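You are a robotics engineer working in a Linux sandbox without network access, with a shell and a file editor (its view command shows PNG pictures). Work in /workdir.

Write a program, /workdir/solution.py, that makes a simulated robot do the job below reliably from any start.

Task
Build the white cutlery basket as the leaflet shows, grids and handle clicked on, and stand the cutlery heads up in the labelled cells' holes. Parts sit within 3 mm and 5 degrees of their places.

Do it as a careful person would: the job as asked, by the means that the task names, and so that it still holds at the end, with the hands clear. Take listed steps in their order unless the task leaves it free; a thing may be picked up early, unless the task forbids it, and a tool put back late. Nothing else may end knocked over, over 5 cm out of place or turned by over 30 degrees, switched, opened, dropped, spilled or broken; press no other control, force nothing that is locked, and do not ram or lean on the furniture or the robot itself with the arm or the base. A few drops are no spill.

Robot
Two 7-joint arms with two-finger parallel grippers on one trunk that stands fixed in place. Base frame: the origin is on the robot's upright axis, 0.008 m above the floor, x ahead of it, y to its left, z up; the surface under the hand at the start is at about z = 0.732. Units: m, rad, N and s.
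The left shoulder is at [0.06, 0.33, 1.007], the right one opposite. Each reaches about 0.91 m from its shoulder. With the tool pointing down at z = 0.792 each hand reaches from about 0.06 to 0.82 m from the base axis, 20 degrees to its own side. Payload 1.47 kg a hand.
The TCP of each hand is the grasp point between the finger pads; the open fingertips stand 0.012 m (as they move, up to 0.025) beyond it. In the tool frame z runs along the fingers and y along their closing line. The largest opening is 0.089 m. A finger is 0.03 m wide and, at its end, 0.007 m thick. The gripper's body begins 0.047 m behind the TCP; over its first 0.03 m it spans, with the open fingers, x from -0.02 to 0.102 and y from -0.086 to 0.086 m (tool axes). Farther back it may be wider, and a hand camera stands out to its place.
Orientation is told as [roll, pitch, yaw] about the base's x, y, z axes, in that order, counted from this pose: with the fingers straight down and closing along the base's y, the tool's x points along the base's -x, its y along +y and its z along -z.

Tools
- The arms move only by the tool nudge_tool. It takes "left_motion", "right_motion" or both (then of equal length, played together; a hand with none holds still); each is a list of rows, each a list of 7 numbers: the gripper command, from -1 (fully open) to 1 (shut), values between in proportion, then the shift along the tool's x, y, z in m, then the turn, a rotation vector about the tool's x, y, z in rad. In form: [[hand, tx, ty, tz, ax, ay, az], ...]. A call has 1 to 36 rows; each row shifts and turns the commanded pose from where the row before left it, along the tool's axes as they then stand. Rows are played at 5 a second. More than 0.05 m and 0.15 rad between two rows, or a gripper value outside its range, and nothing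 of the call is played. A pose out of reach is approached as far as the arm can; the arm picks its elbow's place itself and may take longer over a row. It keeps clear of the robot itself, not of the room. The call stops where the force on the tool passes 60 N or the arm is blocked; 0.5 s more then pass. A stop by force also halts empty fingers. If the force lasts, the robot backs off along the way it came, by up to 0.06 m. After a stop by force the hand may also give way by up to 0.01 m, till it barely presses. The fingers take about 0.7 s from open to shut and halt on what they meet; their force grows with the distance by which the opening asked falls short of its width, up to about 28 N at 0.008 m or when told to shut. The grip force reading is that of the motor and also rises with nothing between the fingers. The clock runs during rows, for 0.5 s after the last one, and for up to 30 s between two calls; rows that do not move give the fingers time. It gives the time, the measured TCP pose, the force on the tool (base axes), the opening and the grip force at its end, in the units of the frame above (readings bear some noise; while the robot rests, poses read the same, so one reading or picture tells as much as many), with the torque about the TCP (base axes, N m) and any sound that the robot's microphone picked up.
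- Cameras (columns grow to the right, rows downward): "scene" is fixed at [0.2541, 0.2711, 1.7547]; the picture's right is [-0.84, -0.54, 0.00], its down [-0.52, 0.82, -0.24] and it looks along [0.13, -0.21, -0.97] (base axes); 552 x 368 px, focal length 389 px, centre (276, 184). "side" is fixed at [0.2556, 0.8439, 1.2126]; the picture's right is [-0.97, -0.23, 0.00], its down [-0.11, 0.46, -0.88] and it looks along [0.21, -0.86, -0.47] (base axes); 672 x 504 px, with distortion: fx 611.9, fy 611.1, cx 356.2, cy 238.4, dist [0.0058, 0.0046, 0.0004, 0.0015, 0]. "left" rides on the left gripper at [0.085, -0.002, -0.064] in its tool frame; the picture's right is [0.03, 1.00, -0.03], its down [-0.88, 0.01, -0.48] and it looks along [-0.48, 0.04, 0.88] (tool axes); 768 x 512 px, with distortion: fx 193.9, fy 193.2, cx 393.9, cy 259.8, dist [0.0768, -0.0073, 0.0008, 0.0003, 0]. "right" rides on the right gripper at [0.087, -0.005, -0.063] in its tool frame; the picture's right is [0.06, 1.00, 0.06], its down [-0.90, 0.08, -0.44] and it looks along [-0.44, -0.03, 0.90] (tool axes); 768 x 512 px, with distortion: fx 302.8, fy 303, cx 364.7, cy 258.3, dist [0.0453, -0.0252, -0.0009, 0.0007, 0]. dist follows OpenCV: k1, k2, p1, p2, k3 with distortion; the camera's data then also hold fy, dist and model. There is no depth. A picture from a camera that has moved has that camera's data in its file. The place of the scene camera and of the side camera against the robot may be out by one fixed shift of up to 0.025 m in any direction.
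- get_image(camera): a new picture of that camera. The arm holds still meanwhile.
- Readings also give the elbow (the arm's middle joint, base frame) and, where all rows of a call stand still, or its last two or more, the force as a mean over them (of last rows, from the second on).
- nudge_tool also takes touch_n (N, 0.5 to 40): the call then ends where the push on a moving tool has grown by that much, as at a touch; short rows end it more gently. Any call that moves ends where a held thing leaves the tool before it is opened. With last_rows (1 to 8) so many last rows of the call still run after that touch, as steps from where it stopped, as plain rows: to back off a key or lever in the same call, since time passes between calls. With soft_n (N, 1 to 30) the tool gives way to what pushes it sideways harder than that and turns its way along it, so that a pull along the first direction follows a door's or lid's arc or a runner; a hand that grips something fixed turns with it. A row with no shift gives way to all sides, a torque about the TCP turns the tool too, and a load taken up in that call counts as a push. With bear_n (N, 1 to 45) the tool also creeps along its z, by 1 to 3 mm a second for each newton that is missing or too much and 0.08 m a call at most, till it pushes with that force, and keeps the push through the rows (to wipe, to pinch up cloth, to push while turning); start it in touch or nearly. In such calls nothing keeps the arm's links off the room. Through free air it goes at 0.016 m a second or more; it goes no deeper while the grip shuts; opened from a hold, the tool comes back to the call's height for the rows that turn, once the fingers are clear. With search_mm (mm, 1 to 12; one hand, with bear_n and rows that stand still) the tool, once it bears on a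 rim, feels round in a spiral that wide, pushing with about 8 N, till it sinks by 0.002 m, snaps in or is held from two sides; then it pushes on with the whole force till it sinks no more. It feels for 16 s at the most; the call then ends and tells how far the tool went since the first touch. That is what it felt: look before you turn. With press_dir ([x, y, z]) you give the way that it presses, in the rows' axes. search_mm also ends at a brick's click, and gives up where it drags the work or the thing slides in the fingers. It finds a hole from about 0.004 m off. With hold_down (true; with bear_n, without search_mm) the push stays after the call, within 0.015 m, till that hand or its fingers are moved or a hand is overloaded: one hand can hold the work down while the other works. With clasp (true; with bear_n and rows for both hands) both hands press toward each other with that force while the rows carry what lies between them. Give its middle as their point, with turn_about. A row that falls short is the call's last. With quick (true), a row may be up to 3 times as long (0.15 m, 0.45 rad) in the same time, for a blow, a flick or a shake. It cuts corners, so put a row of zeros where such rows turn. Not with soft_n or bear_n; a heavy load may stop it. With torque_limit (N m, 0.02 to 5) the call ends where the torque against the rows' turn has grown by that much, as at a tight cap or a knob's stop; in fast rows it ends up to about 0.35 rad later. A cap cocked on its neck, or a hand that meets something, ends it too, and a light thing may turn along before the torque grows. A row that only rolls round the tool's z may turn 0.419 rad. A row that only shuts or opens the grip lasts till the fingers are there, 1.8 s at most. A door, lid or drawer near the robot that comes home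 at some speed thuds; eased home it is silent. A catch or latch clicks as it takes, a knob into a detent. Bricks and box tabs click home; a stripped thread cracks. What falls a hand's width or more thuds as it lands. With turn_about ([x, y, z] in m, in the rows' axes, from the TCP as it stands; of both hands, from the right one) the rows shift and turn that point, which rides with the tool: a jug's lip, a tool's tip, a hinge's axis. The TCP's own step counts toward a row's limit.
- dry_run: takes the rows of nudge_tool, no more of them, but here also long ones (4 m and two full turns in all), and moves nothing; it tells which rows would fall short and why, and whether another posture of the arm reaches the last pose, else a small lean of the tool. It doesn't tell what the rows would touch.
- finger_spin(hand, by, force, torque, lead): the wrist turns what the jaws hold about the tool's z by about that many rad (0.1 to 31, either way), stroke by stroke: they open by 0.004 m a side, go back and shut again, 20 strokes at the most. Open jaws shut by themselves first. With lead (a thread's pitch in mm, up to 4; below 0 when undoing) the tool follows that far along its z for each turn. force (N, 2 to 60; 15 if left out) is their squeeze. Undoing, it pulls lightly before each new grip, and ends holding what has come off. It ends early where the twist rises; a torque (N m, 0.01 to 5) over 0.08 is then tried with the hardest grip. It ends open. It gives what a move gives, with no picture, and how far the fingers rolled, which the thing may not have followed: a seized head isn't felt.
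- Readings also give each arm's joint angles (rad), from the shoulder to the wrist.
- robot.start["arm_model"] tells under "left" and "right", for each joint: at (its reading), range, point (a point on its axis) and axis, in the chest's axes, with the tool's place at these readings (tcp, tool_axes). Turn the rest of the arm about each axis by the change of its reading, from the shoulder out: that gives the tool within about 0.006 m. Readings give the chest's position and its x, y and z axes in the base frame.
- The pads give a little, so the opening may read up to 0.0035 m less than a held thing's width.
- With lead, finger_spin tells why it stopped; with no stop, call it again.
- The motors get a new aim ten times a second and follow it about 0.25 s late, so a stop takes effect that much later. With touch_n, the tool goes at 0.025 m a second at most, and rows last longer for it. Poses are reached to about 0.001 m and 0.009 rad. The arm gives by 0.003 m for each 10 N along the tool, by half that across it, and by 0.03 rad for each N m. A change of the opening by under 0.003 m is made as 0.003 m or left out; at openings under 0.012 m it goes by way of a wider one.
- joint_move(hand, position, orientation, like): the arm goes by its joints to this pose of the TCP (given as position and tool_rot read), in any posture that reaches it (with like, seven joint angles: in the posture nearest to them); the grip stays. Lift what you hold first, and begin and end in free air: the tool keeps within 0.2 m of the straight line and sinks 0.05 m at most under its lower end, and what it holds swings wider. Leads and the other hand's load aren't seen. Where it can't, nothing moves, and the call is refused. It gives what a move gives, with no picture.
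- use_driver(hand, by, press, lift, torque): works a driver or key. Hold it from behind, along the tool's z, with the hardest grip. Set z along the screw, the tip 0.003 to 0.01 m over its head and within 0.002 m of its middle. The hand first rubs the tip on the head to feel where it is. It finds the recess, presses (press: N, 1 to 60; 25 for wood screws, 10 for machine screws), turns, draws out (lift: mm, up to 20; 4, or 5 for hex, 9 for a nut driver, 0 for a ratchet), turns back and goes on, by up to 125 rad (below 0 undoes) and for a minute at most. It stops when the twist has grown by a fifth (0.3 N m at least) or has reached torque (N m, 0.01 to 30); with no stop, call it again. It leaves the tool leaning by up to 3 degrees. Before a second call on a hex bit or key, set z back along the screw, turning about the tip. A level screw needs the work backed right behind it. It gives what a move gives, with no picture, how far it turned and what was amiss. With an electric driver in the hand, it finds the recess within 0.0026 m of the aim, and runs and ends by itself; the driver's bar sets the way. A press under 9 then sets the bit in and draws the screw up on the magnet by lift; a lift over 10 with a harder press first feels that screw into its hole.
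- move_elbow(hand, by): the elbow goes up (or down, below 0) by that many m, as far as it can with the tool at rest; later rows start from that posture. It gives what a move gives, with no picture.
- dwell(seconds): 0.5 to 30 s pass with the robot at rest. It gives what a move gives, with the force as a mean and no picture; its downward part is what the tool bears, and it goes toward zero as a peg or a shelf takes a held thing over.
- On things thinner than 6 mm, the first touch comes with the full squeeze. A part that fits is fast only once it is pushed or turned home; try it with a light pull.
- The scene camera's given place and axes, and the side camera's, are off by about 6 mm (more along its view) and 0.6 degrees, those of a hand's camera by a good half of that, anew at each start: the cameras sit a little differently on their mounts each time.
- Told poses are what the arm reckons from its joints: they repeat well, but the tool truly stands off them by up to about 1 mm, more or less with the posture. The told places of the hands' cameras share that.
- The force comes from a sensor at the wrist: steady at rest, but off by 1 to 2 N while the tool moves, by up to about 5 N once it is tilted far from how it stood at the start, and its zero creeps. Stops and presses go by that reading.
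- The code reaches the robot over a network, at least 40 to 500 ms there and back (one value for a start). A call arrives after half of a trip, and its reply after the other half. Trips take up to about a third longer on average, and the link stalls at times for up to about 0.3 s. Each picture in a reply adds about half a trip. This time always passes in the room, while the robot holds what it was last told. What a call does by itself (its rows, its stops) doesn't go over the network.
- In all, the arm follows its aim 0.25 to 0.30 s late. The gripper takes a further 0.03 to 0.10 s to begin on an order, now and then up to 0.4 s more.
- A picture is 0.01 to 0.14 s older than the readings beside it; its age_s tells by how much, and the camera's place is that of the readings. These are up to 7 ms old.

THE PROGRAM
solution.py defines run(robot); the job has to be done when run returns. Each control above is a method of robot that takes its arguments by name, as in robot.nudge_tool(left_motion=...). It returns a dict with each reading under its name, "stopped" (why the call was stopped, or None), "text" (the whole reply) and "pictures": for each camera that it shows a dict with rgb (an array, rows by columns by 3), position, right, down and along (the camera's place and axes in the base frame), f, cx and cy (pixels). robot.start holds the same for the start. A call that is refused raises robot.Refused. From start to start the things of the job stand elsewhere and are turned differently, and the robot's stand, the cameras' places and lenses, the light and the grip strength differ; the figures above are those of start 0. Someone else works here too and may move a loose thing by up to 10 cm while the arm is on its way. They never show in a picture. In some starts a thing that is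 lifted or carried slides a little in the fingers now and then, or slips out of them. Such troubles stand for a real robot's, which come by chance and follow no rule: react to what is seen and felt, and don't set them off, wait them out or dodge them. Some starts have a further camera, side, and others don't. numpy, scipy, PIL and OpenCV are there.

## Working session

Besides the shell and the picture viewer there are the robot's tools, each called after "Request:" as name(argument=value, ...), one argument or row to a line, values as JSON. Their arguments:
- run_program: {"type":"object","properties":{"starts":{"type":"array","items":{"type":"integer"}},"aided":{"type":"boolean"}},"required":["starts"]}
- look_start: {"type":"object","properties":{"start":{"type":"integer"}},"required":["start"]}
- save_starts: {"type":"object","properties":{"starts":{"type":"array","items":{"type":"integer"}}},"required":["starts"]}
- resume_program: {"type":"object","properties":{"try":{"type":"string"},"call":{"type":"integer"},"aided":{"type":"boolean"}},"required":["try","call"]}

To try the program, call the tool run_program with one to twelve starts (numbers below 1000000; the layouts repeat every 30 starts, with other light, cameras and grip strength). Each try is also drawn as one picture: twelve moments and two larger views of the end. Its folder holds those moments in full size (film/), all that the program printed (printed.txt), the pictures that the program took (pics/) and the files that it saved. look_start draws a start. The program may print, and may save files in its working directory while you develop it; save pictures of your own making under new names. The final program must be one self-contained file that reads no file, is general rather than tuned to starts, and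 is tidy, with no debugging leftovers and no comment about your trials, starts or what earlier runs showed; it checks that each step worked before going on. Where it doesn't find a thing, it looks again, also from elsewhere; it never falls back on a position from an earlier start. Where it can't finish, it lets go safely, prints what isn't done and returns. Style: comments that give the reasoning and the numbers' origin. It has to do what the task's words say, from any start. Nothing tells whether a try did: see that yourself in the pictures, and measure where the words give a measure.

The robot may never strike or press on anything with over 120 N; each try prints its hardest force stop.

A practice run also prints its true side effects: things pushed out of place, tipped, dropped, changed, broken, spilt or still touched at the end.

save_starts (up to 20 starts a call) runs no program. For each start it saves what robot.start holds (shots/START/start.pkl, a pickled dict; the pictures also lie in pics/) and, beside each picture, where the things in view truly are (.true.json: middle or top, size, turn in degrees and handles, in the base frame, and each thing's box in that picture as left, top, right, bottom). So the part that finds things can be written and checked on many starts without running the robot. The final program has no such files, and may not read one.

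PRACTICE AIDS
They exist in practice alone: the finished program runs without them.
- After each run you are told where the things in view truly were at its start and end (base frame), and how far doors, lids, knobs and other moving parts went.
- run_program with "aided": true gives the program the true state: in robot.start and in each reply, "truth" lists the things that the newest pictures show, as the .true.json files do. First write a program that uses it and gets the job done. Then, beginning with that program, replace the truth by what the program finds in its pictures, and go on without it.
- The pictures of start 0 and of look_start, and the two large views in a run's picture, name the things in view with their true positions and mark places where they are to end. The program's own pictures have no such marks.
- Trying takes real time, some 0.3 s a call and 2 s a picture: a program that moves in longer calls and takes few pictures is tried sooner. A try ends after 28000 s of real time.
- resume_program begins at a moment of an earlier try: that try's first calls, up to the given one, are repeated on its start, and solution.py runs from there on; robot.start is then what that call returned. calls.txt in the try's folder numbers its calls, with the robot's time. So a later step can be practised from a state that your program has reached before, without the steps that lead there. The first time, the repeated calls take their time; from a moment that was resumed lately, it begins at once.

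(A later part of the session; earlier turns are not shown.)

View /workdir/v/a.png

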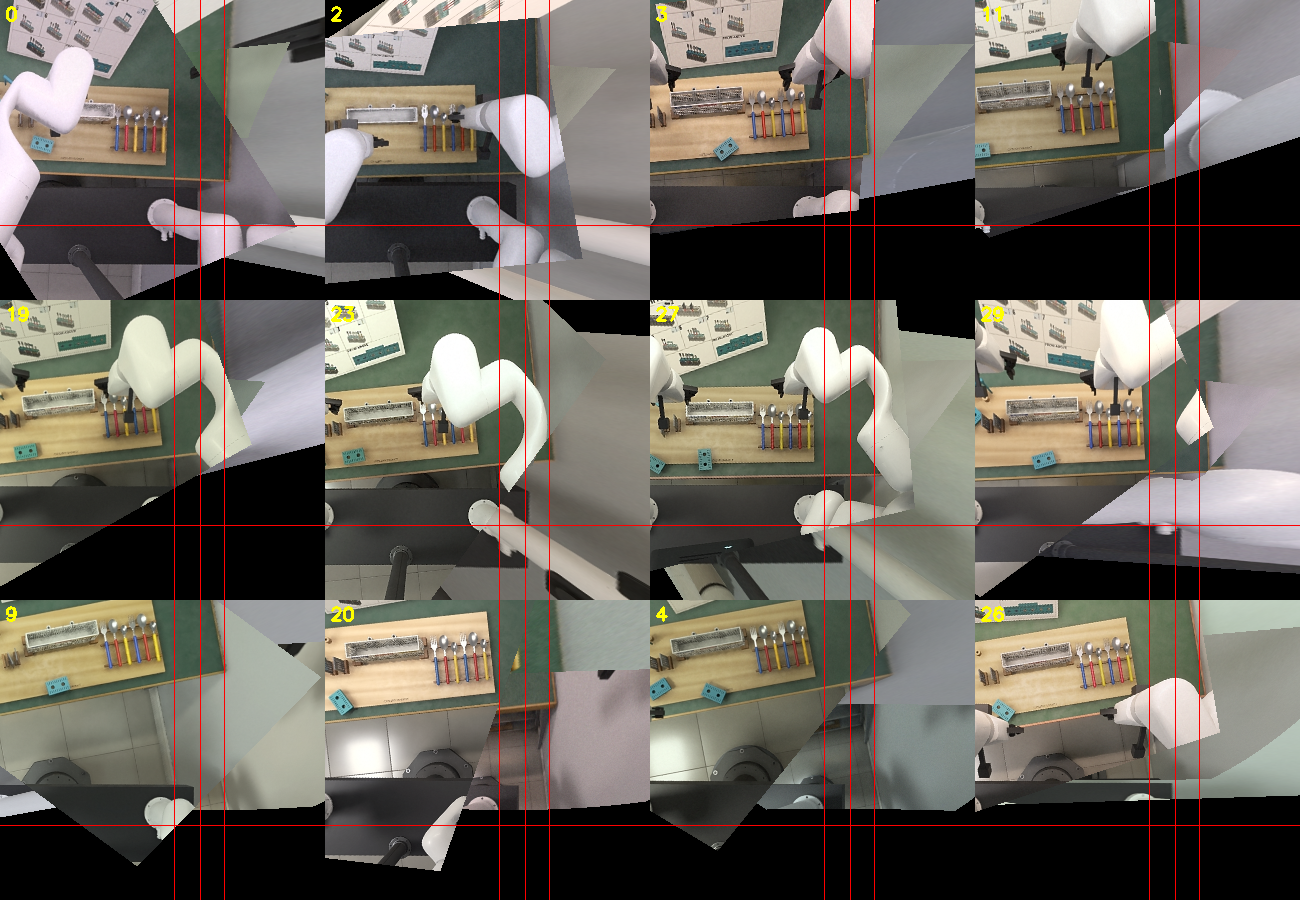

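```bash
cd /workdir; mkdir -p src; cat > src/a_base.py <<'E'
import itertools

import cv2
import numpy as np
from scipy.spatial.transform import Rotation

MM = 0.001
EX, EY, EZ = np.eye(3)


class Trouble(Exception):
    """A step did not work; the message says what was seen or felt."""


# ----------------------------------------------------------------------------------------------
# Poses (4 x 4 matrices)
# ----------------------------------------------------------------------------------------------

def rot(vector):
    """Rotation matrix (or a stack of them) of a rotation vector."""
    return Rotation.from_rotvec(vector).as_matrix()


def rotvec(matrix):
    return Rotation.from_matrix(matrix[..., :3, :3]).as_rotvec()


def pose(place=(0, 0, 0), axes=np.eye(3)):
    T = np.eye(4)
    T[:3, :3], T[:3, 3] = axes, place
    return T


def shift(x=0.0, y=0.0, z=0.0):
    return pose((x, y, z))


def turn(axis, angle):
    return pose(axes=rot(np.asarray(axis) * angle))


def inv(T):
    return pose(-T[:3, :3].T @ T[:3, 3], T[:3, :3].T)


def apply(T, points):
    return np.asarray(points, float) @ T[:3, :3].T + T[:3, 3]


def norm(v):
    return np.linalg.norm(v, axis=-1)


def unit(v):
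    return v / np.maximum(norm(v), 1e-12)[..., None]


def apart(A, B):
    """Distance and angle between two poses."""
    return norm(A[:3, 3] - B[:3, 3]), norm(rotvec(inv(A) @ B))


def between(A, B, share):
    """The pose that lies this share of the straight way from A to B."""
    return pose(A[:3, 3] + share * (B[:3, 3] - A[:3, 3]), A[:3, :3] @ rot(share * rotvec(inv(A) @ B)))


def wrap(angle):
    return (angle + np.pi) % (2 * np.pi) - np.pi


def hand_pose(place, heading=0.0, lean=0.0):
    """Fingers down, the camera on the side that `heading` points to, the fingers leant that way.

    With heading 0 the camera is on the far side, which puts the last joint mid-range.
    """
    return pose(place, rot(EZ * heading) @ rot(EX * np.pi) @ rot(EY * lean))


E
cat > src/b_kin.py <<'E'
# ----------------------------------------------------------------------------------------------
# Arm geometry
# ----------------------------------------------------------------------------------------------

class Linkage:
    """One arm's joints (axes z y z y z y z when all read zero), with a closed-form inverse."""

    def __init__(self, model, chest):
        T, points, axes = np.eye(4), [], []
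        for axis, point, angle in zip(model["axis"], model["point"], model["at"]):
            axes.append(T[:3, :3] @ axis)
            points.append(apply(T, point))
            T = T @ pose(point) @ turn(unit(np.array(axis)), -angle) @ inv(pose(point))
        self.shoulder = points[1] + chest
        self.upper, self.fore = points[3] - points[1], points[5] - points[3]
        self.wrist = apply(T, model["tcp"]) - points[5]
        self.sign = np.round(np.sum(axes, axis=1))
        self.low, self.high = np.array(model["range"]).T

    def forward(self, q):
        """For rows of joint angles: tool poses, and balls (points, radii) that wrap the links."""
        q = np.atleast_2d(q) * self.sign
        frames = list(itertools.accumulate(
            (rot(q[:, [i]] * (EY if i % 2 else EZ)) for i in range(7)), np.matmul))
        elbow = self.shoulder + frames[2] @ self.upper
        wrist = elbow + frames[3] @ self.fore
        tool = np.tile(np.eye(4), (len(q), 1, 1))
        tool[:, :3, :3], tool[:, :3, 3] = frames[6] @ rot(EZ * np.pi), wrist + frames[5] @ self.wrist
        # The forearm starts about 0.1 m to the right of the elbow and curves in toward the wrist.
        balls = [elbow, elbow + frames[3] @ [0, -0.1, 0], elbow + frames[3] @ [-0.06, -0.09, 0.12],
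                 wrist - frames[3] @ [0, 0, 0.11], wrist, wrist + frames[4] @ [0, 0.06, 0],
                 tool[:, :3, 3] - 0.25 * tool[:, :3, 2], tool[:, :3, 3] - 0.17 * tool[:, :3, 2]]
        return tool, np.stack(balls, 1), np.array([0.06, 0.05, 0.04, 0.05, 0.05, 0.045, 0.05, 0.045])

    def inverse(self, T, margin=0.12):
        """All postures that reach T, this far inside the joint limits; the last joint is swept."""
        q7 = np.tile(np.arange(-3.0, 3.0, 0.02), 2)
        branch = np.repeat([1, -1], len(q7) // 2)
        hand = T[:3, :3] @ rot(-(q7 + np.pi)[:, None] * EZ)
        reach = T[:3, 3] - hand @ self.wrist - self.shoulder
        a, b = norm(self.upper), norm(self.fore)
        bend = np.arccos(np.clip((norm(reach) ** 2 - a * a - b * b) / (2 * a * b), -1, 1))
        q4 = bend + np.arctan2(self.upper[0], self.upper[2]) - np.arctan2(self.fore[0], self.fore[2])
        knee = rot(q4[:, None] * EY)
        # Swing the bent arm onto the wrist, then about that line till joints 5 and 6 are square.
        own, line = unit(self.upper + knee @ self.fore), unit(reach)
        swing = rot(unit(np.cross(own, line)) * np.arccos(np.clip(np.sum(own * line, 1), -1, 1))[:, None])
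        fore, pin = (swing @ knee)[:, :, 2], hand[:, :, 1]
        c = np.sum(fore * line, 1) * np.sum(pin * line, 1)
        u, v = np.sum(fore * pin, 1) - c, np.sum(np.cross(line, fore) * pin, 1)
        ratio = -c / np.maximum(np.hypot(u, v), 1e-9)
        upper = rot(line * (np.arctan2(v, u) + branch * np.arccos(np.clip(ratio, -1, 1)))[:, None]) @ swing
        rest = (upper @ knee).transpose(0, 2, 1) @ hand
        q = np.stack([np.arctan2(upper[:, 1, 2], upper[:, 0, 2]), np.arccos(np.clip(upper[:, 2, 2], -1, 1)),
                      np.arctan2(upper[:, 2, 1], -upper[:, 2, 0]), q4,
                      np.arctan2(-rest[:, 0, 1], rest[:, 1, 1]), np.arctan2(-rest[:, 2, 0], rest[:, 2, 2]), q7], 1)
        q = q[(abs(ratio) <= 1) & (bend > 2 * margin)]
        twin = q.copy()
        twin[:, :3] = wrap(q[:, :3] * [1, -1, 1] + [np.pi, 0, np.pi])
        q = np.vstack([q, twin]) * self.sign
        return q[np.all((q > self.low + margin) & (q < self.high - margin), axis=1)]


E
cat > dev/k1.py <<'E'
import pickle,glob,json
exec(open('src/a_base.py').read()+open('src/b_kin.py').read())
np.set_printoptions(suppress=True,precision=2,linewidth=170)
d=pickle.load(open('shots/0/start.pkl','rb'))
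K={h:Linkage(d['arm_model'][h],np.array(d['chest position'])) for h in('left','right')}
for h in K:
    T,b,r=K[h].forward(d[h+'_joint angles']); q=K[h].inverse(T[0]); print(T[0,:3,3]*1000,d[h+'_position'],len(q),abs(K[h].forward(q)[0]-T).max(),norm(q-d[h+'_joint angles']).min())
print('wall hit',(lambda x:(x[1][0,:,1]-x[2])*1000)(K['right'].forward([0.88,-0.89,-0.17,2.96,-0.57,0.85,1.11])))
def best(T,z0):
    k=K['right']; q=k.inverse(T)
    if not len(q): return 'none'
    _,b,r=k.forward(q); ymin=(b[:,:,1]-r).min(1); zmin=(b[:,:,2]-r).min(1)-z0
    ok=(ymin>-0.51)&(zmin>0.03)&(abs(q[:,0])<2)&(abs(q[:,2])<2)
    if not ok.any(): return 'blocked %.2f'%ymin[zmin>0.03].max(initial=-9)
    q,ymin,zmin=q[ok],ymin[ok],zmin[ok]; i=np.argmin(norm(q[:,[0,2,4,6]])); return f'{len(q)} {q[i]} {ymin[i]:.2f} {zmin[i]:.2f}'
for x,y,yaw in [(0.44,0.019,1),(0.506,0.144,5),(0.464,-0.032,-4),(0.632,-0.031,-14),(0.744,0.075,11),(0.714,0.036,-6)]:
    B=pose((x,y,0.75),rot(EZ*np.radians(yaw))); print('==',x,y,yaw)
    for name,G in [('up',hand_pose((0,0,0),0,0)),('up10',hand_pose((0,0,0),0,-0.17)),('up roll',turn(EX,0.35)@hand_pose((0,0,0),0,0)),('up -roll',turn(EX,-0.35)@hand_pose((0,0,0),0,0)),('down25',hand_pose((0,0,0),np.pi,0.44))]:
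        print(name,'pick',best(B@shift(-0.06,-0.165,0.06)@G,0.75),'|',best(B@shift(-0.06,-0.345,0.03)@G,0.75))
        print('     put',best(B@shift(-0.02,0.1,0.11)@turn(EY,-np.pi/2)@G,0.75),'|',best(B@shift(-0.02,-0.1,0.11)@turn(EY,-np.pi/2)@G,0.75))
E
python3 dev/k1.py
```

```text
[ 434.62  156.94 1012.49] [0.4346, 0.1571, 1.0123] 264 9.433399117408925e-09 0.06564509688754318
[ 516.13 -293.51 1028.25] [0.5164, -0.293, 1.0281] 219 7.442228944221085e-09 0.009555139023055126
wall hit [-546.06 -607.07 -495.89 -363.76 -291.61 -259.03 -224.06 -220.41]
== 0.44 0.019 1
up pick 172 [ 0.11 -0.03  0.4   2.6   0.02  0.58  0.48] -0.44 0.18 | 151 [ 0.08 -0.07 -0.07  2.76 -0.01  0.44  0.  ] -0.48 0.15
     put 77 [-0.65 -1.78  1.82  2.19  0.02  0.26  1.88] -0.18 0.03 | 89 [-0.42 -1.84  2.    2.8  -0.26 -0.17  2.32] -0.23 0.06
up10 pick 177 [0.19 0.06 0.29 2.46 0.08 0.78 0.4 ] -0.44 0.18 | 153 [-0.18  0.03  0.19  2.61 -0.01  0.67  0.  ] -0.48 0.15
     put 147 [ 1.1   1.06  0.32  1.69  1.24 -1.53 -0.48] -0.15 0.04 | 166 [-0.57 -1.58  2.    2.84  0.22 -0.31  1.72] -0.21 0.06
up roll pick 89 [ 0.19 -0.07  0.24  2.67  0.74  0.51 -0.24] -0.45 0.17 | 60 [-0.15 -0.01  0.02  2.69  0.63  0.61 -0.7 ] -0.49 0.14
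     put 84 [-0.69 -1.89  1.7   2.01 -2.37 -0.06 -2.  ] -0.17 0.06 | 30 [-0.57 -1.45  2.    2.7  -2.35  0.59 -2.1 ] -0.22 0.06
up -roll pick 165 [ 0.31  0.11  0.35  2.4  -0.41  0.89  0.94] -0.42 0.17 | 272 [-0.42 -0.02  0.58  2.7  -0.62  0.6   0.68] -0.47 0.14
     put 64 [-0.81 -1.65  1.83  1.85 -0.07  0.81  1.88] -0.14 0.03 | 90 [-0.5  -1.69  1.97  2.57  0.12  0.38  1.88] -0.21 0.03
down25 pick 120 [ 1.05  1.04 -1.05  1.69 -2.27 -1.48 -0.32] -0.27 0.17 | 110 [ 0.74  1.07 -1.11  1.86 -2.34 -1.34 -0.76] -0.47 0.14
     put 199 [ 0.88  0.44  0.33  2.11 -1.7   1.1  -0.7 ] -0.27 0.14 | 259 [-0.77 -1.9   1.46  2.68 -1.15 -0.83 -0.38] -0.21 0.11
== 0.506 0.144 5
up pick 141 [ 0.49  0.34  0.16  2.1  -0.08  0.71  0.62] -0.38 0.18 | 147 [ 0.18  0.23  0.11  2.38 -0.05  0.54  0.24] -0.45 0.15
     put 67 [-1.03 -1.79  1.7   1.66 -0.06  0.35  1.88] -0.12 0.03 | 91 [-0.81 -1.9   1.85  2.37  0.12 -0.16  1.88] -0.16 0.03
up10 pick 125 [ 0.41  0.43  0.22  1.94 -0.01  0.93  0.54] -0.38 0.18 | 134 [ 0.15  0.31  0.13  2.21 -0.01  0.78  0.2 ] -0.45 0.15
     put 93 [-1.03 -1.82  1.67  1.67  0.55  0.35  1.32] -0.12 0.03 | 243 [ 0.76  0.96  0.39  2.01  0.91 -1.52 -0.36] -0.23 0.03
up roll pick 135 [0.19 0.3  0.39 2.25 0.43 0.49 0.1 ] -0.42 0.17 | 91 [-0.05  0.24  0.24  2.39  0.57  0.56 -0.4 ] -0.47 0.14
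     put 52 [ 0.62  1.66  1.19  1.31 -0.02 -1.51 -1.18] -0.21 0.03 | 72 [-0.8  -1.9   1.84  2.19 -2.68  0.34 -1.62] -0.16 0.06
up -roll pick 137 [ 0.66  0.48  0.11  1.86 -0.37  1.06  0.9 ] -0.34 0.17 | 178 [ 0.4   0.3   0.02  2.26 -0.49  0.77  0.72] -0.42 0.14
     put 46 [-1.26 -1.66  1.81  1.17 -0.19  0.99  1.88] -0.10 0.03 | 77 [-0.86 -1.74  1.82  2.12 -0.01  0.41  1.88] -0.14 0.03
down25 pick 57 [-0.15  0.86  0.94  1.63 -0.42  1.35 -2.34] -0.44 0.17 | 83 [ 0.62  1.2  -0.82  1.17 -2.41 -1.53 -0.28] -0.32 0.14
     put 118 [ 0.93  0.77  0.31  1.58 -1.71  1.06 -0.94] -0.22 0.14 | 315 [-1.1  -1.88  1.35  2.12 -1.28 -0.79 -0.14] -0.12 0.12
== 0.464 -0.032 -4
up pick 151 [ 0.15 -0.07  0.24  2.63  0.03  0.57  0.44] -0.46 0.18 | 122 [-0.13 -0.08 -0.    2.77 -0.    0.44 -0.06] -0.48 0.15
     put 81 [-0.7  -1.78  1.84  2.25  0.03  0.23  1.88] -0.17 0.03 | 131 [-0.47 -1.86  2.    2.84 -0.39 -0.19  2.46] -0.25 0.06
up10 pick 165 [0.09 0.03 0.27 2.49 0.09 0.78 0.36] -0.45 0.18 | 117 [-0.3   0.02  0.17  2.62 -0.02  0.67 -0.04] -0.49 0.15
     put 162 [ 1.01  1.02  0.31  1.79  1.24 -1.53 -0.42] -0.18 0.03 | 141 [-0.63 -1.6   1.99  2.89  0.13 -0.35  1.82] -0.25 0.07
up roll pick 91 [ 0.27 -0.09  0.02  2.7   0.71  0.52 -0.26] -0.47 0.17 | 55 [ 0.45 -0.02 -0.73  2.69  0.59  0.62 -0.72] -0.51 0.14
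     put 87 [-0.74 -1.88  1.73  2.07 -2.41 -0.03 -1.96] -0.17 0.06 | 14 [-0.18  0.35  0.79  2.94 -2.85  1.69  2.92] -0.45 0.06
up -roll pick 177 [ 0.37  0.07  0.17  2.46 -0.39  0.87  0.9 ] -0.43 0.17 | 256 [-0.06 -0.03  0.07  2.72 -0.66  0.59  0.66] -0.48 0.14
     put 66 [-0.86 -1.65  1.83  1.92 -0.05  0.78  1.88] -0.14 0.03 | 93 [-0.56 -1.68  2.    2.62  0.11  0.35  1.9 ] -0.20 0.03
down25 pick 123 [ 0.96  1.02 -1.06  1.74 -2.29 -1.46 -0.36] -0.33 0.17 | 73 [ 0.24  0.75 -0.49  1.81 -2.84 -1.12 -0.34] -0.51 0.14
     put 218 [ 0.69  0.41  0.44  2.17 -1.73  1.13 -0.68] -0.31 0.14 | 254 [-0.84 -1.89  1.48  2.75 -1.09 -0.84 -0.46] -0.25 0.11
== 0.632 -0.031 -14
up pick 119 [ 0.25  0.32  0.06  2.12 -0.03  0.7   0.58] -0.44 0.18 | 97 [ 0.    0.22 -0.05  2.39  0.02  0.53  0.18] -0.48 0.15
     put 95 [-1.35 -1.79  1.7   1.69 -0.06  0.34  1.88] -0.10 0.03 | 56 [-1.12 -1.9   1.86  2.39  0.13 -0.17  1.88] -0.20 0.03
up10 pick 101 [0.21 0.41 0.07 1.96 0.07 0.92 0.48] -0.44 0.18 | 80 [-0.03  0.3  -0.03  2.23  0.06  0.78  0.14] -0.49 0.15
     put 137 [-1.34 -1.82  1.68  1.69  0.55  0.33  1.32] -0.10 0.03 | 415 [ 0.43  0.95  0.38  2.03  0.91 -1.52 -0.34] -0.33 0.03
up roll pick 76 [0.03 0.27 0.21 2.26 0.53 0.52 0.02] -0.46 0.17 | 29 [-0.2   0.23  0.05  2.39  0.64  0.59 -0.46] -0.50 0.14
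     put 75 [ 0.27  1.66  1.19  1.35 -0.02 -1.53 -1.18] -0.29 0.03 | 117 [-1.12 -1.9   1.84  2.21 -2.69  0.34 -1.6 ] -0.20 0.06
up -roll pick 131 [ 0.43  0.46 -0.01  1.89 -0.31  1.04  0.86] -0.40 0.17 | 145 [ 0.2   0.29 -0.12  2.28 -0.45  0.74  0.68] -0.46 0.14
     put 48 [ 1.58  1.66 -1.33  1.22 -0.18  0.97  1.88] -0.10 0.03 | 114 [-1.18 -1.74  1.82  2.14 -0.01  0.4   1.88] -0.11 0.03
down25 pick 26 [-0.33  0.72  0.69  1.67 -0.21  1.29 -2.48] -0.51 0.17 | 40 [ 0.26  1.16 -0.75  1.19 -2.48 -1.5  -0.26] -0.51 0.14
     put 156 [ 0.93  0.74 -0.14  1.61 -1.5   0.85 -0.92] -0.26 0.14 | 567 [ 0.42  0.32  0.17  2.26 -2.    0.85 -0.6 ] -0.40 0.14
== 0.744 0.075 11
up pick 42 [ 0.32  1.    0.03  0.97 -0.03  1.17  0.16] -0.39 0.18 | 45 [ 0.06  1.02  0.03  1.03 -0.03  1.09 -0.1 ] -0.46 0.15
     put 129 [ 1.45  1.94 -1.69  1.34  0.04 -0.07  1.92] -0.12 0.03 | 122 [-0.08  1.68  1.22  1.43 -0.2  -1.22 -1.18] -0.39 0.03
up10 pick none | none
     put 187 [ 1.44  1.71 -1.4   1.35  0.32 -0.12  1.32] -0.11 0.03 | 252 [ 0.47  1.09  0.13  1.58  0.43 -1.   -0.3 ] -0.33 0.03
up roll pick 48 [ 0.11  0.99  0.22  1.06  0.18  1.1  -0.04] -0.43 0.17 | 27 [-0.12  1.14  0.2   0.85  0.17  1.24 -0.28] -0.50 0.14
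     put 108 [-0.12  1.7   1.39  1.35  2.82  0.73  1.88] -0.38 0.03 | 63 [ 1.45  1.94 -1.49  1.71 -2.75  0.82 -1.6 ] -0.21 0.06
up -roll pick 35 [ 0.48  1.15 -0.09  0.74 -0.26  1.36  0.32] -0.34 0.17 | 50 [ 0.26  1.02 -0.15  1.07 -0.26  1.07  0.12] -0.41 0.14
     put 51 [ 1.38  1.76 -1.5   0.99 -0.14  0.55  1.88] -0.12 0.03 | 145 [ 0.35  1.71  1.18  0.81  0.07 -1.34 -1.18] -0.27 0.03
down25 pick none | none
     put 137 [ 1.04  1.07 -0.6   1.19 -1.32  0.2  -1.12] -0.22 0.14 | 511 [-0.1   1.61  1.53  1.43  0.43 -1.16  1.42] -0.37 0.09
== 0.714 0.036 -6
up pick 74 [ 0.33  0.66  0.02  1.58 -0.02  0.91  0.46] -0.40 0.18 | 76 [ 0.05  0.55  0.01  1.87 -0.    0.73  0.16] -0.47 0.15
     put 80 [ 1.49  1.82 -1.54  1.27 -0.06  0.32  1.88] -0.11 0.03 | 91 [ 0.28  0.75  0.37  1.96 -2.48  1.35  2.66] -0.38 0.06
up10 pick 57 [0.27 0.78 0.07 1.34 0.02 1.18 0.42] -0.41 0.18 | 42 [ 0.06  0.65 -0.02  1.65  0.05  1.    0.12] -0.47 0.15
     put 118 [ 1.49  1.77 -1.5   1.29  0.37  0.29  1.42] -0.11 0.04 | 457 [ 0.45  1.09  0.35  1.63  0.78 -1.28 -0.54] -0.32 0.04
up roll pick 53 [0.07 0.6  0.22 1.74 0.31 0.71 0.12] -0.45 0.17 | 42 [-0.2   0.56  0.16  1.88  0.4   0.73 -0.26] -0.51 0.14
     put 58 [ 0.45  1.01  0.4   1.46 -2.68  1.06  2.54] -0.32 0.06 | 108 [-0.29  1.63  1.16  1.82 -0.26 -1.35 -1.18] -0.45 0.03
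up -roll pick 65 [ 0.51  0.81 -0.08  1.31 -0.25  1.22  0.66] -0.35 0.17 | 67 [ 0.31  0.62 -0.17  1.76 -0.31  0.89  0.48] -0.42 0.14
     put none | 108 [ 1.67  1.79 -1.42  1.79 -0.04  0.32  1.88] -0.10 0.03
down25 pick 22 [ 0.1   1.2   0.52  0.67 -0.27  1.73 -2.62] -0.41 0.17 | 14 [-0.17  0.92  0.32  1.22 -0.17  1.47 -2.9 ] -0.51 0.14
     put 119 [ 0.98  1.02 -0.36  1.19 -1.25  0.61 -1.18] -0.23 0.14 | 585 [ 0.51  0.57  0.01  1.86 -2.05  0.64 -0.7 ] -0.37 0.14
```

```bash
cd /workdir; cat > dev/layouts.py <<'E'
import pickle,json,glob
import numpy as np
LAY={}
for s in range(30):
    T={}
    for ss in (s,s+30,s+60):
      for f in glob.glob(f'shots/{ss}/pics/*.true.json'):
        for t in json.load(open(f))['things']:
            if not any(k[0]==t['name'] and np.linalg.norm(np.array(k[1])-t['centre'])<0.01 for k in T): T[(t['name'],tuple(t['centre']))]=t
    T=list(T.values())
    if not any(t['name']=='white cutlery basket' for t in T):
        f=max([t for t in T if 'fork' in t['name']],key=lambda t:t['centre'][1]); k=f['size'][2]/0.181; a=np.radians(f['yaw']+92)
        d=np.array([[np.cos(a),-np.sin(a)],[np.sin(a),np.cos(a)]])@np.array([0.064,0.162])*k
        z=[t for t in T if 'handle' in t['name']][0]['foot_top_z'][0]
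        T.append(dict(name='white cutlery basket',centre=[f['centre'][0]+d[0],f['centre'][1]+d[1],z+0.04*k],yaw=f['yaw'],size=[0.251*k,0.065*k,0.08*k],foot_top_z=[z,z+0.0795*k]))
    LAY[s]=T
def basket(s):
    b=[t for t in LAY[s%30] if t['name']=='white cutlery basket'][0]
    return [round(float(v),4) for v in (b['centre'][0],b['centre'][1],b['foot_top_z'][0],np.radians(b['yaw']+90),b['size'][0]/0.251)]
E
cat > dev/k2.py <<'E'
exec(open('src/a_base.py').read()+open('src/b_kin.py').read()+open('dev/layouts.py').read())
np.set_printoptions(suppress=True,precision=1,linewidth=170)
d=pickle.load(open('shots/0/start.pkl','rb'))
k=Linkage(d['arm_model']['right'],np.array(d['chest position']))
def best(T,z0,B):
    q=k.inverse(T)
    if not len(q): return None
    _,b,r=k.forward(q); ymin=(apply(inv(B),b)[:,:,1]-r).min(1); zmin=(b[:,:,2]-r).min(1)-z0
    ok=(ymin>-0.58)&(zmin>0.03)&(abs(q[:,0])<2)&(abs(q[:,2])<2)&(b[:,0,2]>1.1)&(q[:,5]>0)
    if not ok.any(): return None
    q=q[ok]; return q[np.argmin(abs(q[:,6])+abs(q[:,2]*np.sin(q[:,1])))]
for head,lean in [(0,0),(0,-0.17),(0,-0.3),(0,0.1),(np.pi,0),(np.pi,0.17),(np.pi,0.35)]:
  for roll in (-0.5,-0.25,0,0.25,0.5):
    G=turn(EX,roll)@hand_pose((0,0,0),head,lean); n=np.zeros((2,3),int); ex=None
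    for s in range(30):
        x,y,z,yaw,_=basket(s); B=pose((x,y,z),rot(EZ*yaw))
        for i,(a,b) in enumerate([(-0.165,0.1),(-0.27,0.0),(-0.345,-0.1)]):
            p=best(B@shift(-0.05,a,0.06)@G,z,B); q=best(B@shift(-0.02,b,0.11)@turn(EY,-np.pi/2)@G,z,B); q2=best(B@shift(-0.02,b,0.21)@turn(EY,-np.pi/2)@G,z,B)
            n[0,i]+=p is not None; n[1,i]+=q is not None and q2 is not None
            if s==6 and i==1: ex=(p,q)
    print(round(head,1),lean,roll,n[0],n[1],*ex)
E
python3 dev/k2.py
```

```text
0 0 -0.5 [30 30 30] [17 28 30] [ 0.4  0.4 -0.   2.1 -0.5  1.   0.8] [ 1.3  0.9 -0.3  1.6 -1.4  1.4  2.5]
0 0 -0.25 [30 30 30] [27 30 30] [ 0.4  0.3 -0.   2.2 -0.3  0.8  0.6] [ 1.1  0.7 -0.   1.9 -1.8  1.4  2.6]
0 0 0 [30 30 30] [28 30 30] [ 0.8  0.3 -0.5  2.2  0.2  0.7  0.1] [ 1.   0.6 -0.   2.1 -2.1  1.3  2.8]
0 0 0.25 [30 30 30] [30 29 22] [-0.4  0.3  0.6  2.3  0.2  0.6  0. ] [ 0.8  0.5  0.   2.2 -2.5  1.3  2.9]
0 0 0.5 [30 30 30] [24 25 22] [ 0.   0.2  0.   2.3  0.8  0.8 -0.5] [ 0.4  0.5  0.3  2.3 -2.9  1.3  2.9]
0 -0.17 -0.5 [28 29 30] [24 28 30] [ 0.4  0.5 -0.   1.9 -0.4  1.2  0.7] [ 1.2  0.8 -0.1  1.7 -1.4  1.4  2.4]
0 -0.17 -0.25 [29 30 30] [28 30 30] [ 0.4  0.4 -0.   2.  -0.2  1.   0.5] [ 1.1  0.6 -0.1  1.9 -1.7  1.2  2.6]
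0 -0.17 0 [30 30 29] [30 30 30] [ 0.3  0.3 -0.1  2.1  0.1  0.9  0.2] [ 0.9  0.5  0.   2.1 -2.1  1.1  2.7]
0 -0.17 0.25 [30 29 29] [30 28 22] [ 0.1  0.3  0.   2.1  0.3  0.9 -0.1] [ 0.8  0.5  0.   2.2 -2.4  1.   2.8]
0 -0.17 0.5 [30 29 28] [22 25 16] [ 0.   0.3  0.   2.1  0.6  1.  -0.4] [ 0.5  0.4  0.2  2.3 -2.9  1.   2.9]
0 -0.3 -0.5 [23 28 29] [25 30 30] [ 0.4  0.5 -0.   1.7 -0.3  1.3  0.6] [ 1.1  0.7 -0.1  1.7 -1.4  1.3  2.4]
0 -0.3 -0.25 [27 29 29] [28 30 30] [ 0.3  0.5 -0.   1.9 -0.1  1.2  0.4] [ 0.8  0.6  0.3  1.9 -1.7  1.2  2.5]
0 -0.3 0 [29 29 28] [30 30 30] [ 0.3  0.4 -0.   1.9  0.1  1.1  0.2] [ 0.9  0.5  0.   2.1 -2.   1.   2.6]
0 -0.3 0.25 [29 28 27] [30 29 22] [ 0.1  0.4  0.   2.   0.3  1.1 -0.1] [ 0.8  0.4  0.   2.2 -2.4  0.8  2.7]
0 -0.3 0.5 [28 27 27] [28 27 14] [ 0.   0.4 -0.   2.   0.5  1.1 -0.4] [ 0.6  0.4  0.2  2.2 -2.8  0.8  2.9]
0 0.1 -0.5 [30 30 30] [11 27 30] [ 0.4  0.3 -0.   2.1 -0.6  0.9  0.9] [ 0.9  0.9  0.3  1.6 -1.8  1.8  2.5]
0 0.1 -0.25 [30 30 30] [25 30 30] [ 1.   0.3 -0.7  2.3 -0.2  0.6  0.5] [ 1.1  0.8 -0.   1.9 -1.8  1.5  2.7]
0 0.1 0 [30 30 30] [28 30 30] [ 1.1  0.3 -0.8  2.3  0.3  0.6  0. ] [ 1.   0.7 -0.   2.1 -2.1  1.5  2.8]
0 0.1 0.25 [30 30 30] [30 30 30] [-0.5  0.2  0.7  2.4  0.2  0.5  0. ] [ 0.8  0.6  0.1  2.2 -2.5  1.5  2.9]
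0 0.1 0.5 [30 30 30] [30 30 30] [ 0.   0.2  0.1  2.3  0.9  0.6 -0.6] [-0.4  1.1  1.   2.3  2.9  1.4  2.3]
3.1 0 -0.5 [30 30 30] [17 28 30] [ 0.4  0.4 -0.   2.1 -0.5  1.  -2.4] [ 1.3  0.9 -0.2  1.6 -1.4  1.5 -0.6]
3.1 0 -0.25 [30 30 30] [27 30 30] [ 0.3  0.3  0.1  2.2 -0.3  0.8 -2.6] [ 1.1  0.7 -0.   1.9 -1.8  1.4 -0.5]
3.1 0 0 [30 30 30] [28 30 30] [-0.3  0.3  0.5  2.2 -0.2  0.7 -2.8] [ 1.   0.6 -0.   2.1 -2.1  1.3 -0.4]
3.1 0 0.25 [30 30 30] [30 29 22] [ 0.4  0.2 -0.3  2.3  0.5  0.7  2.9] [ 0.9  0.5 -0.   2.2 -2.5  1.3 -0.2]
3.1 0 0.5 [30 30 30] [24 25 22] [ 0.1  0.2 -0.1  2.3  0.8  0.8  2.6] [ 0.8  0.5 -0.   2.3 -2.9  1.2 -0.1]
3.1 0.17 -0.5 [28 29 30] [24 28 30] [ 0.4  0.5 -0.   1.9 -0.4  1.2 -2.5] [ 1.2  0.8 -0.1  1.7 -1.4  1.4 -0.7]
3.1 0.17 -0.25 [29 30 29] [28 30 30] [ 0.3  0.4  0.   2.  -0.2  1.  -2.7] [ 1.1  0.6 -0.1  1.9 -1.7  1.2 -0.6]
3.1 0.17 0 [29 29 29] [30 30 30] [ 0.1  0.3  0.1  2.1  0.   0.9 -2.9] [ 1.   0.5 -0.   2.1 -2.   1.1 -0.5]
3.1 0.17 0.25 [29 29 29] [30 28 22] [ 0.5  0.3 -0.4  2.1  0.5  0.9  2.9] [ 0.9  0.5 -0.   2.2 -2.4  1.  -0.3]
3.1 0.17 0.5 [30 29 28] [22 25 16] [ 0.1  0.3 -0.1  2.1  0.6  1.   2.7] [ 0.8  0.4 -0.   2.3 -2.8  1.  -0.1]
3.1 0.35 -0.5 [23 26 27] [25 30 30] [ 0.4  0.6  0.   1.7 -0.3  1.4 -2.5] [ 1.   0.7  0.   1.7 -1.4  1.3 -0.8]
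3.1 0.35 -0.25 [24 27 27] [28 30 30] [ 0.3  0.5  0.   1.8 -0.1  1.3 -2.7] [ 0.7  0.6  0.4  1.9 -1.7  1.2 -0.7]
3.1 0.35 0 [27 27 27] [30 30 30] [ 0.1  0.4  0.2  1.9  0.   1.2 -2.9] [ 0.9  0.5  0.   2.1 -1.9  0.9 -0.6]
3.1 0.35 0.25 [27 27 27] [30 30 28] [ 0.5  0.5 -0.4  1.9  0.5  1.2  2.9] [ 0.8  0.4  0.   2.2 -2.3  0.8 -0.4]
3.1 0.35 0.5 [27 27 26] [30 30 17] [ 0.   0.5 -0.   1.9  0.5  1.2  2.8] [ 1.2  0.4 -0.5  2.2 -2.8  0.6  0. ]
```

```bash
cd /workdir
cat > dev/lib1.py <<'E'
import pickle,time
R0=np.diag([-1.,1.,-1.])
LOG=[]
class Arm:
    def __init__(s,robot,n):
        s.r=robot;s.n=n;s.k=Linkage(robot.start['arm_model'][n],np.array(robot.start['chest position'])); s.upd(robot.start); s.aim=s.at; s.g=-1.
    def upd(s,o):
        s.o=o; s.at=pose(o[s.n+'_position'],Rotation.from_euler('xyz',o[s.n+'_tool_rot']).as_matrix()@R0); s.q=np.array(o[s.n+'_joint angles']); s.gap=o[s.n+'_finger_gap']; s.F=np.array(o[s.n+'_ft_force'])
        ex={k:v for k,v in o.items() if not k.startswith(('left','right','chest')) and k not in('text','pictures','truth','clock','stopped','arm_model')}
        if ex or o['stopped']: print('!!',s.n,o['clock'],o['stopped'],ex)
        if o['stopped']: s.aim=s.at
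    def jm(s,T):
        q=s.k.inverse(T)
        if not len(q): print('unreachable',T[:3,3]); return False
        _,b,r=s.k.forward(q); ymin=(b[:,:,1]-r).min(1)
        c=0.3*norm(q-s.q)+abs(q[:,2])+30*np.maximum(0,-0.46-ymin)+5*(q[:,5]<0)+5*(b[:,0,2]<1.1)
        q=q[np.argmin(c)]
        try: s.upd(s.r.joint_move(hand=s.n,position=T[:3,3].tolist(),orientation=Rotation.from_matrix(T[:3,:3]@R0).as_euler('xyz').tolist(),like=q.tolist()))
        except s.r.Refused as e: print('refused',s.n,T[:3,3].round(3),q.round(2),e); return False
        s.aim=T
        if norm(q-s.q)>0.5: print('posture differs',q.round(2),s.q.round(2))
        return True
    def go(s,T,step=0.04,**k):
        d,a=apart(s.aim,T); n=max(1,int(np.ceil(max(d/step,a/0.13)))); P=[between(s.aim,T,i/n) for i in range(n+1)]
        rows=[[s.g,*(inv(A)@B)[:3,3].tolist(),*rotvec(inv(A)@B).tolist()] for A,B in zip(P,P[1:])]
        s.aim=T; s.upd(s.r.nudge_tool(**{s.n+'_motion':rows},**k))
    def grip(s,gap):
        s.g=float(np.clip(1-2*gap/0.089,-1,1)); s.go(s.aim)
    def snap(s,tag):
        s.upd(s.r.dwell(seconds=0.5))
        o=s.r.get_image(camera=s.n); LOG.append(dict(tag=tag,hand=s.n,tool=s.at,gap=s.gap,q=s.q,pic=o['pictures'][s.n],truth=o.get('truth')))
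    def view(s,tag,tgt,dist,yaw,lean):
        T=hand_pose((0,0,0),yaw,lean); T[:3,3]=tgt-T[:3,:3]@(np.array([-0.30,0,0.954])*dist+[0.086,0,-0.064])
        for i in range(20):
            if len(s.k.inverse(T,0.2)): break
            d=unit((tgt-s.k.shoulder)*[1,1,0]); T=pose(tgt)@turn(np.cross(d,EZ),0.05)@inv(pose(tgt))@T
        if s.jm(T): s.snap(tag)
def layout(robot):
    h=[t for t in robot.start['truth'] if 'handle' in t['name']][0]
    return min(TABLE,key=lambda e:norm(np.array(e[0])-h['centre']))[1]
E
python3 - <<'E' >> dev/lib1.py
exec(open('dev/layouts.py').read())
print('TABLE=',[([t for t in LAY[s] if 'handle' in t['name']][0]['centre'],basket(s)) for s in range(30)])
E
cat > dev/e4.py <<'E'
def run(robot):
    L=Arm(robot,'left'); R=Arm(robot,'right')
    for A in (L,R): LOG.append(dict(tag='start',hand=A.n,tool=A.at,gap=A.gap,q=A.q,pic=robot.start['pictures'][A.n],truth=robot.start['truth']))
    home={'left':hand_pose((0.48,0.30,1.12),0,0.35),'right':hand_pose((0.48,-0.18,1.12),0,0.35)}
    for A in (L,R): A.jm(home[A.n])
    for A in (L,R): A.snap('survey')
    o=robot.get_image(camera='scene'); LOG.append(dict(tag='scene',hand='scene',pic=o['pictures']['scene'],truth=o['truth']))
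    x,y,z,yaw,k=layout(robot); B=pose((x,y,z),rot(EZ*yaw)); c=apply(B,[0,0,0.08])
    for A in (R,L):
        A.view('top',c,0.22,yaw,0.3); A.view('y+',c,0.22,yaw+1.3,0.1); A.view('y-',c,0.22,yaw-1.3,0.1); A.view('front',c,0.23,yaw,0.85)
        A.grip(0.03); A.snap('front30'); A.grip(0.089)
        if A is R:
            A.view('cutlery',apply(B,[-0.07,-0.25,0.02]),0.29,yaw,0.3); A.jm(home[A.n])
    L.view('parts',apply(B,[-0.07,0.24,0.01]),0.35,yaw,0.35)
    L.view('parts2',apply(B,[-0.05,0.24,0.03]),0.30,yaw-1.2,0.8)
    pickle.dump(LOG,open('log.pkl','wb'))
E
cat src/a_base.py src/b_kin.py dev/lib1.py dev/e4.py > solution.py
```

```text
(no output)
```

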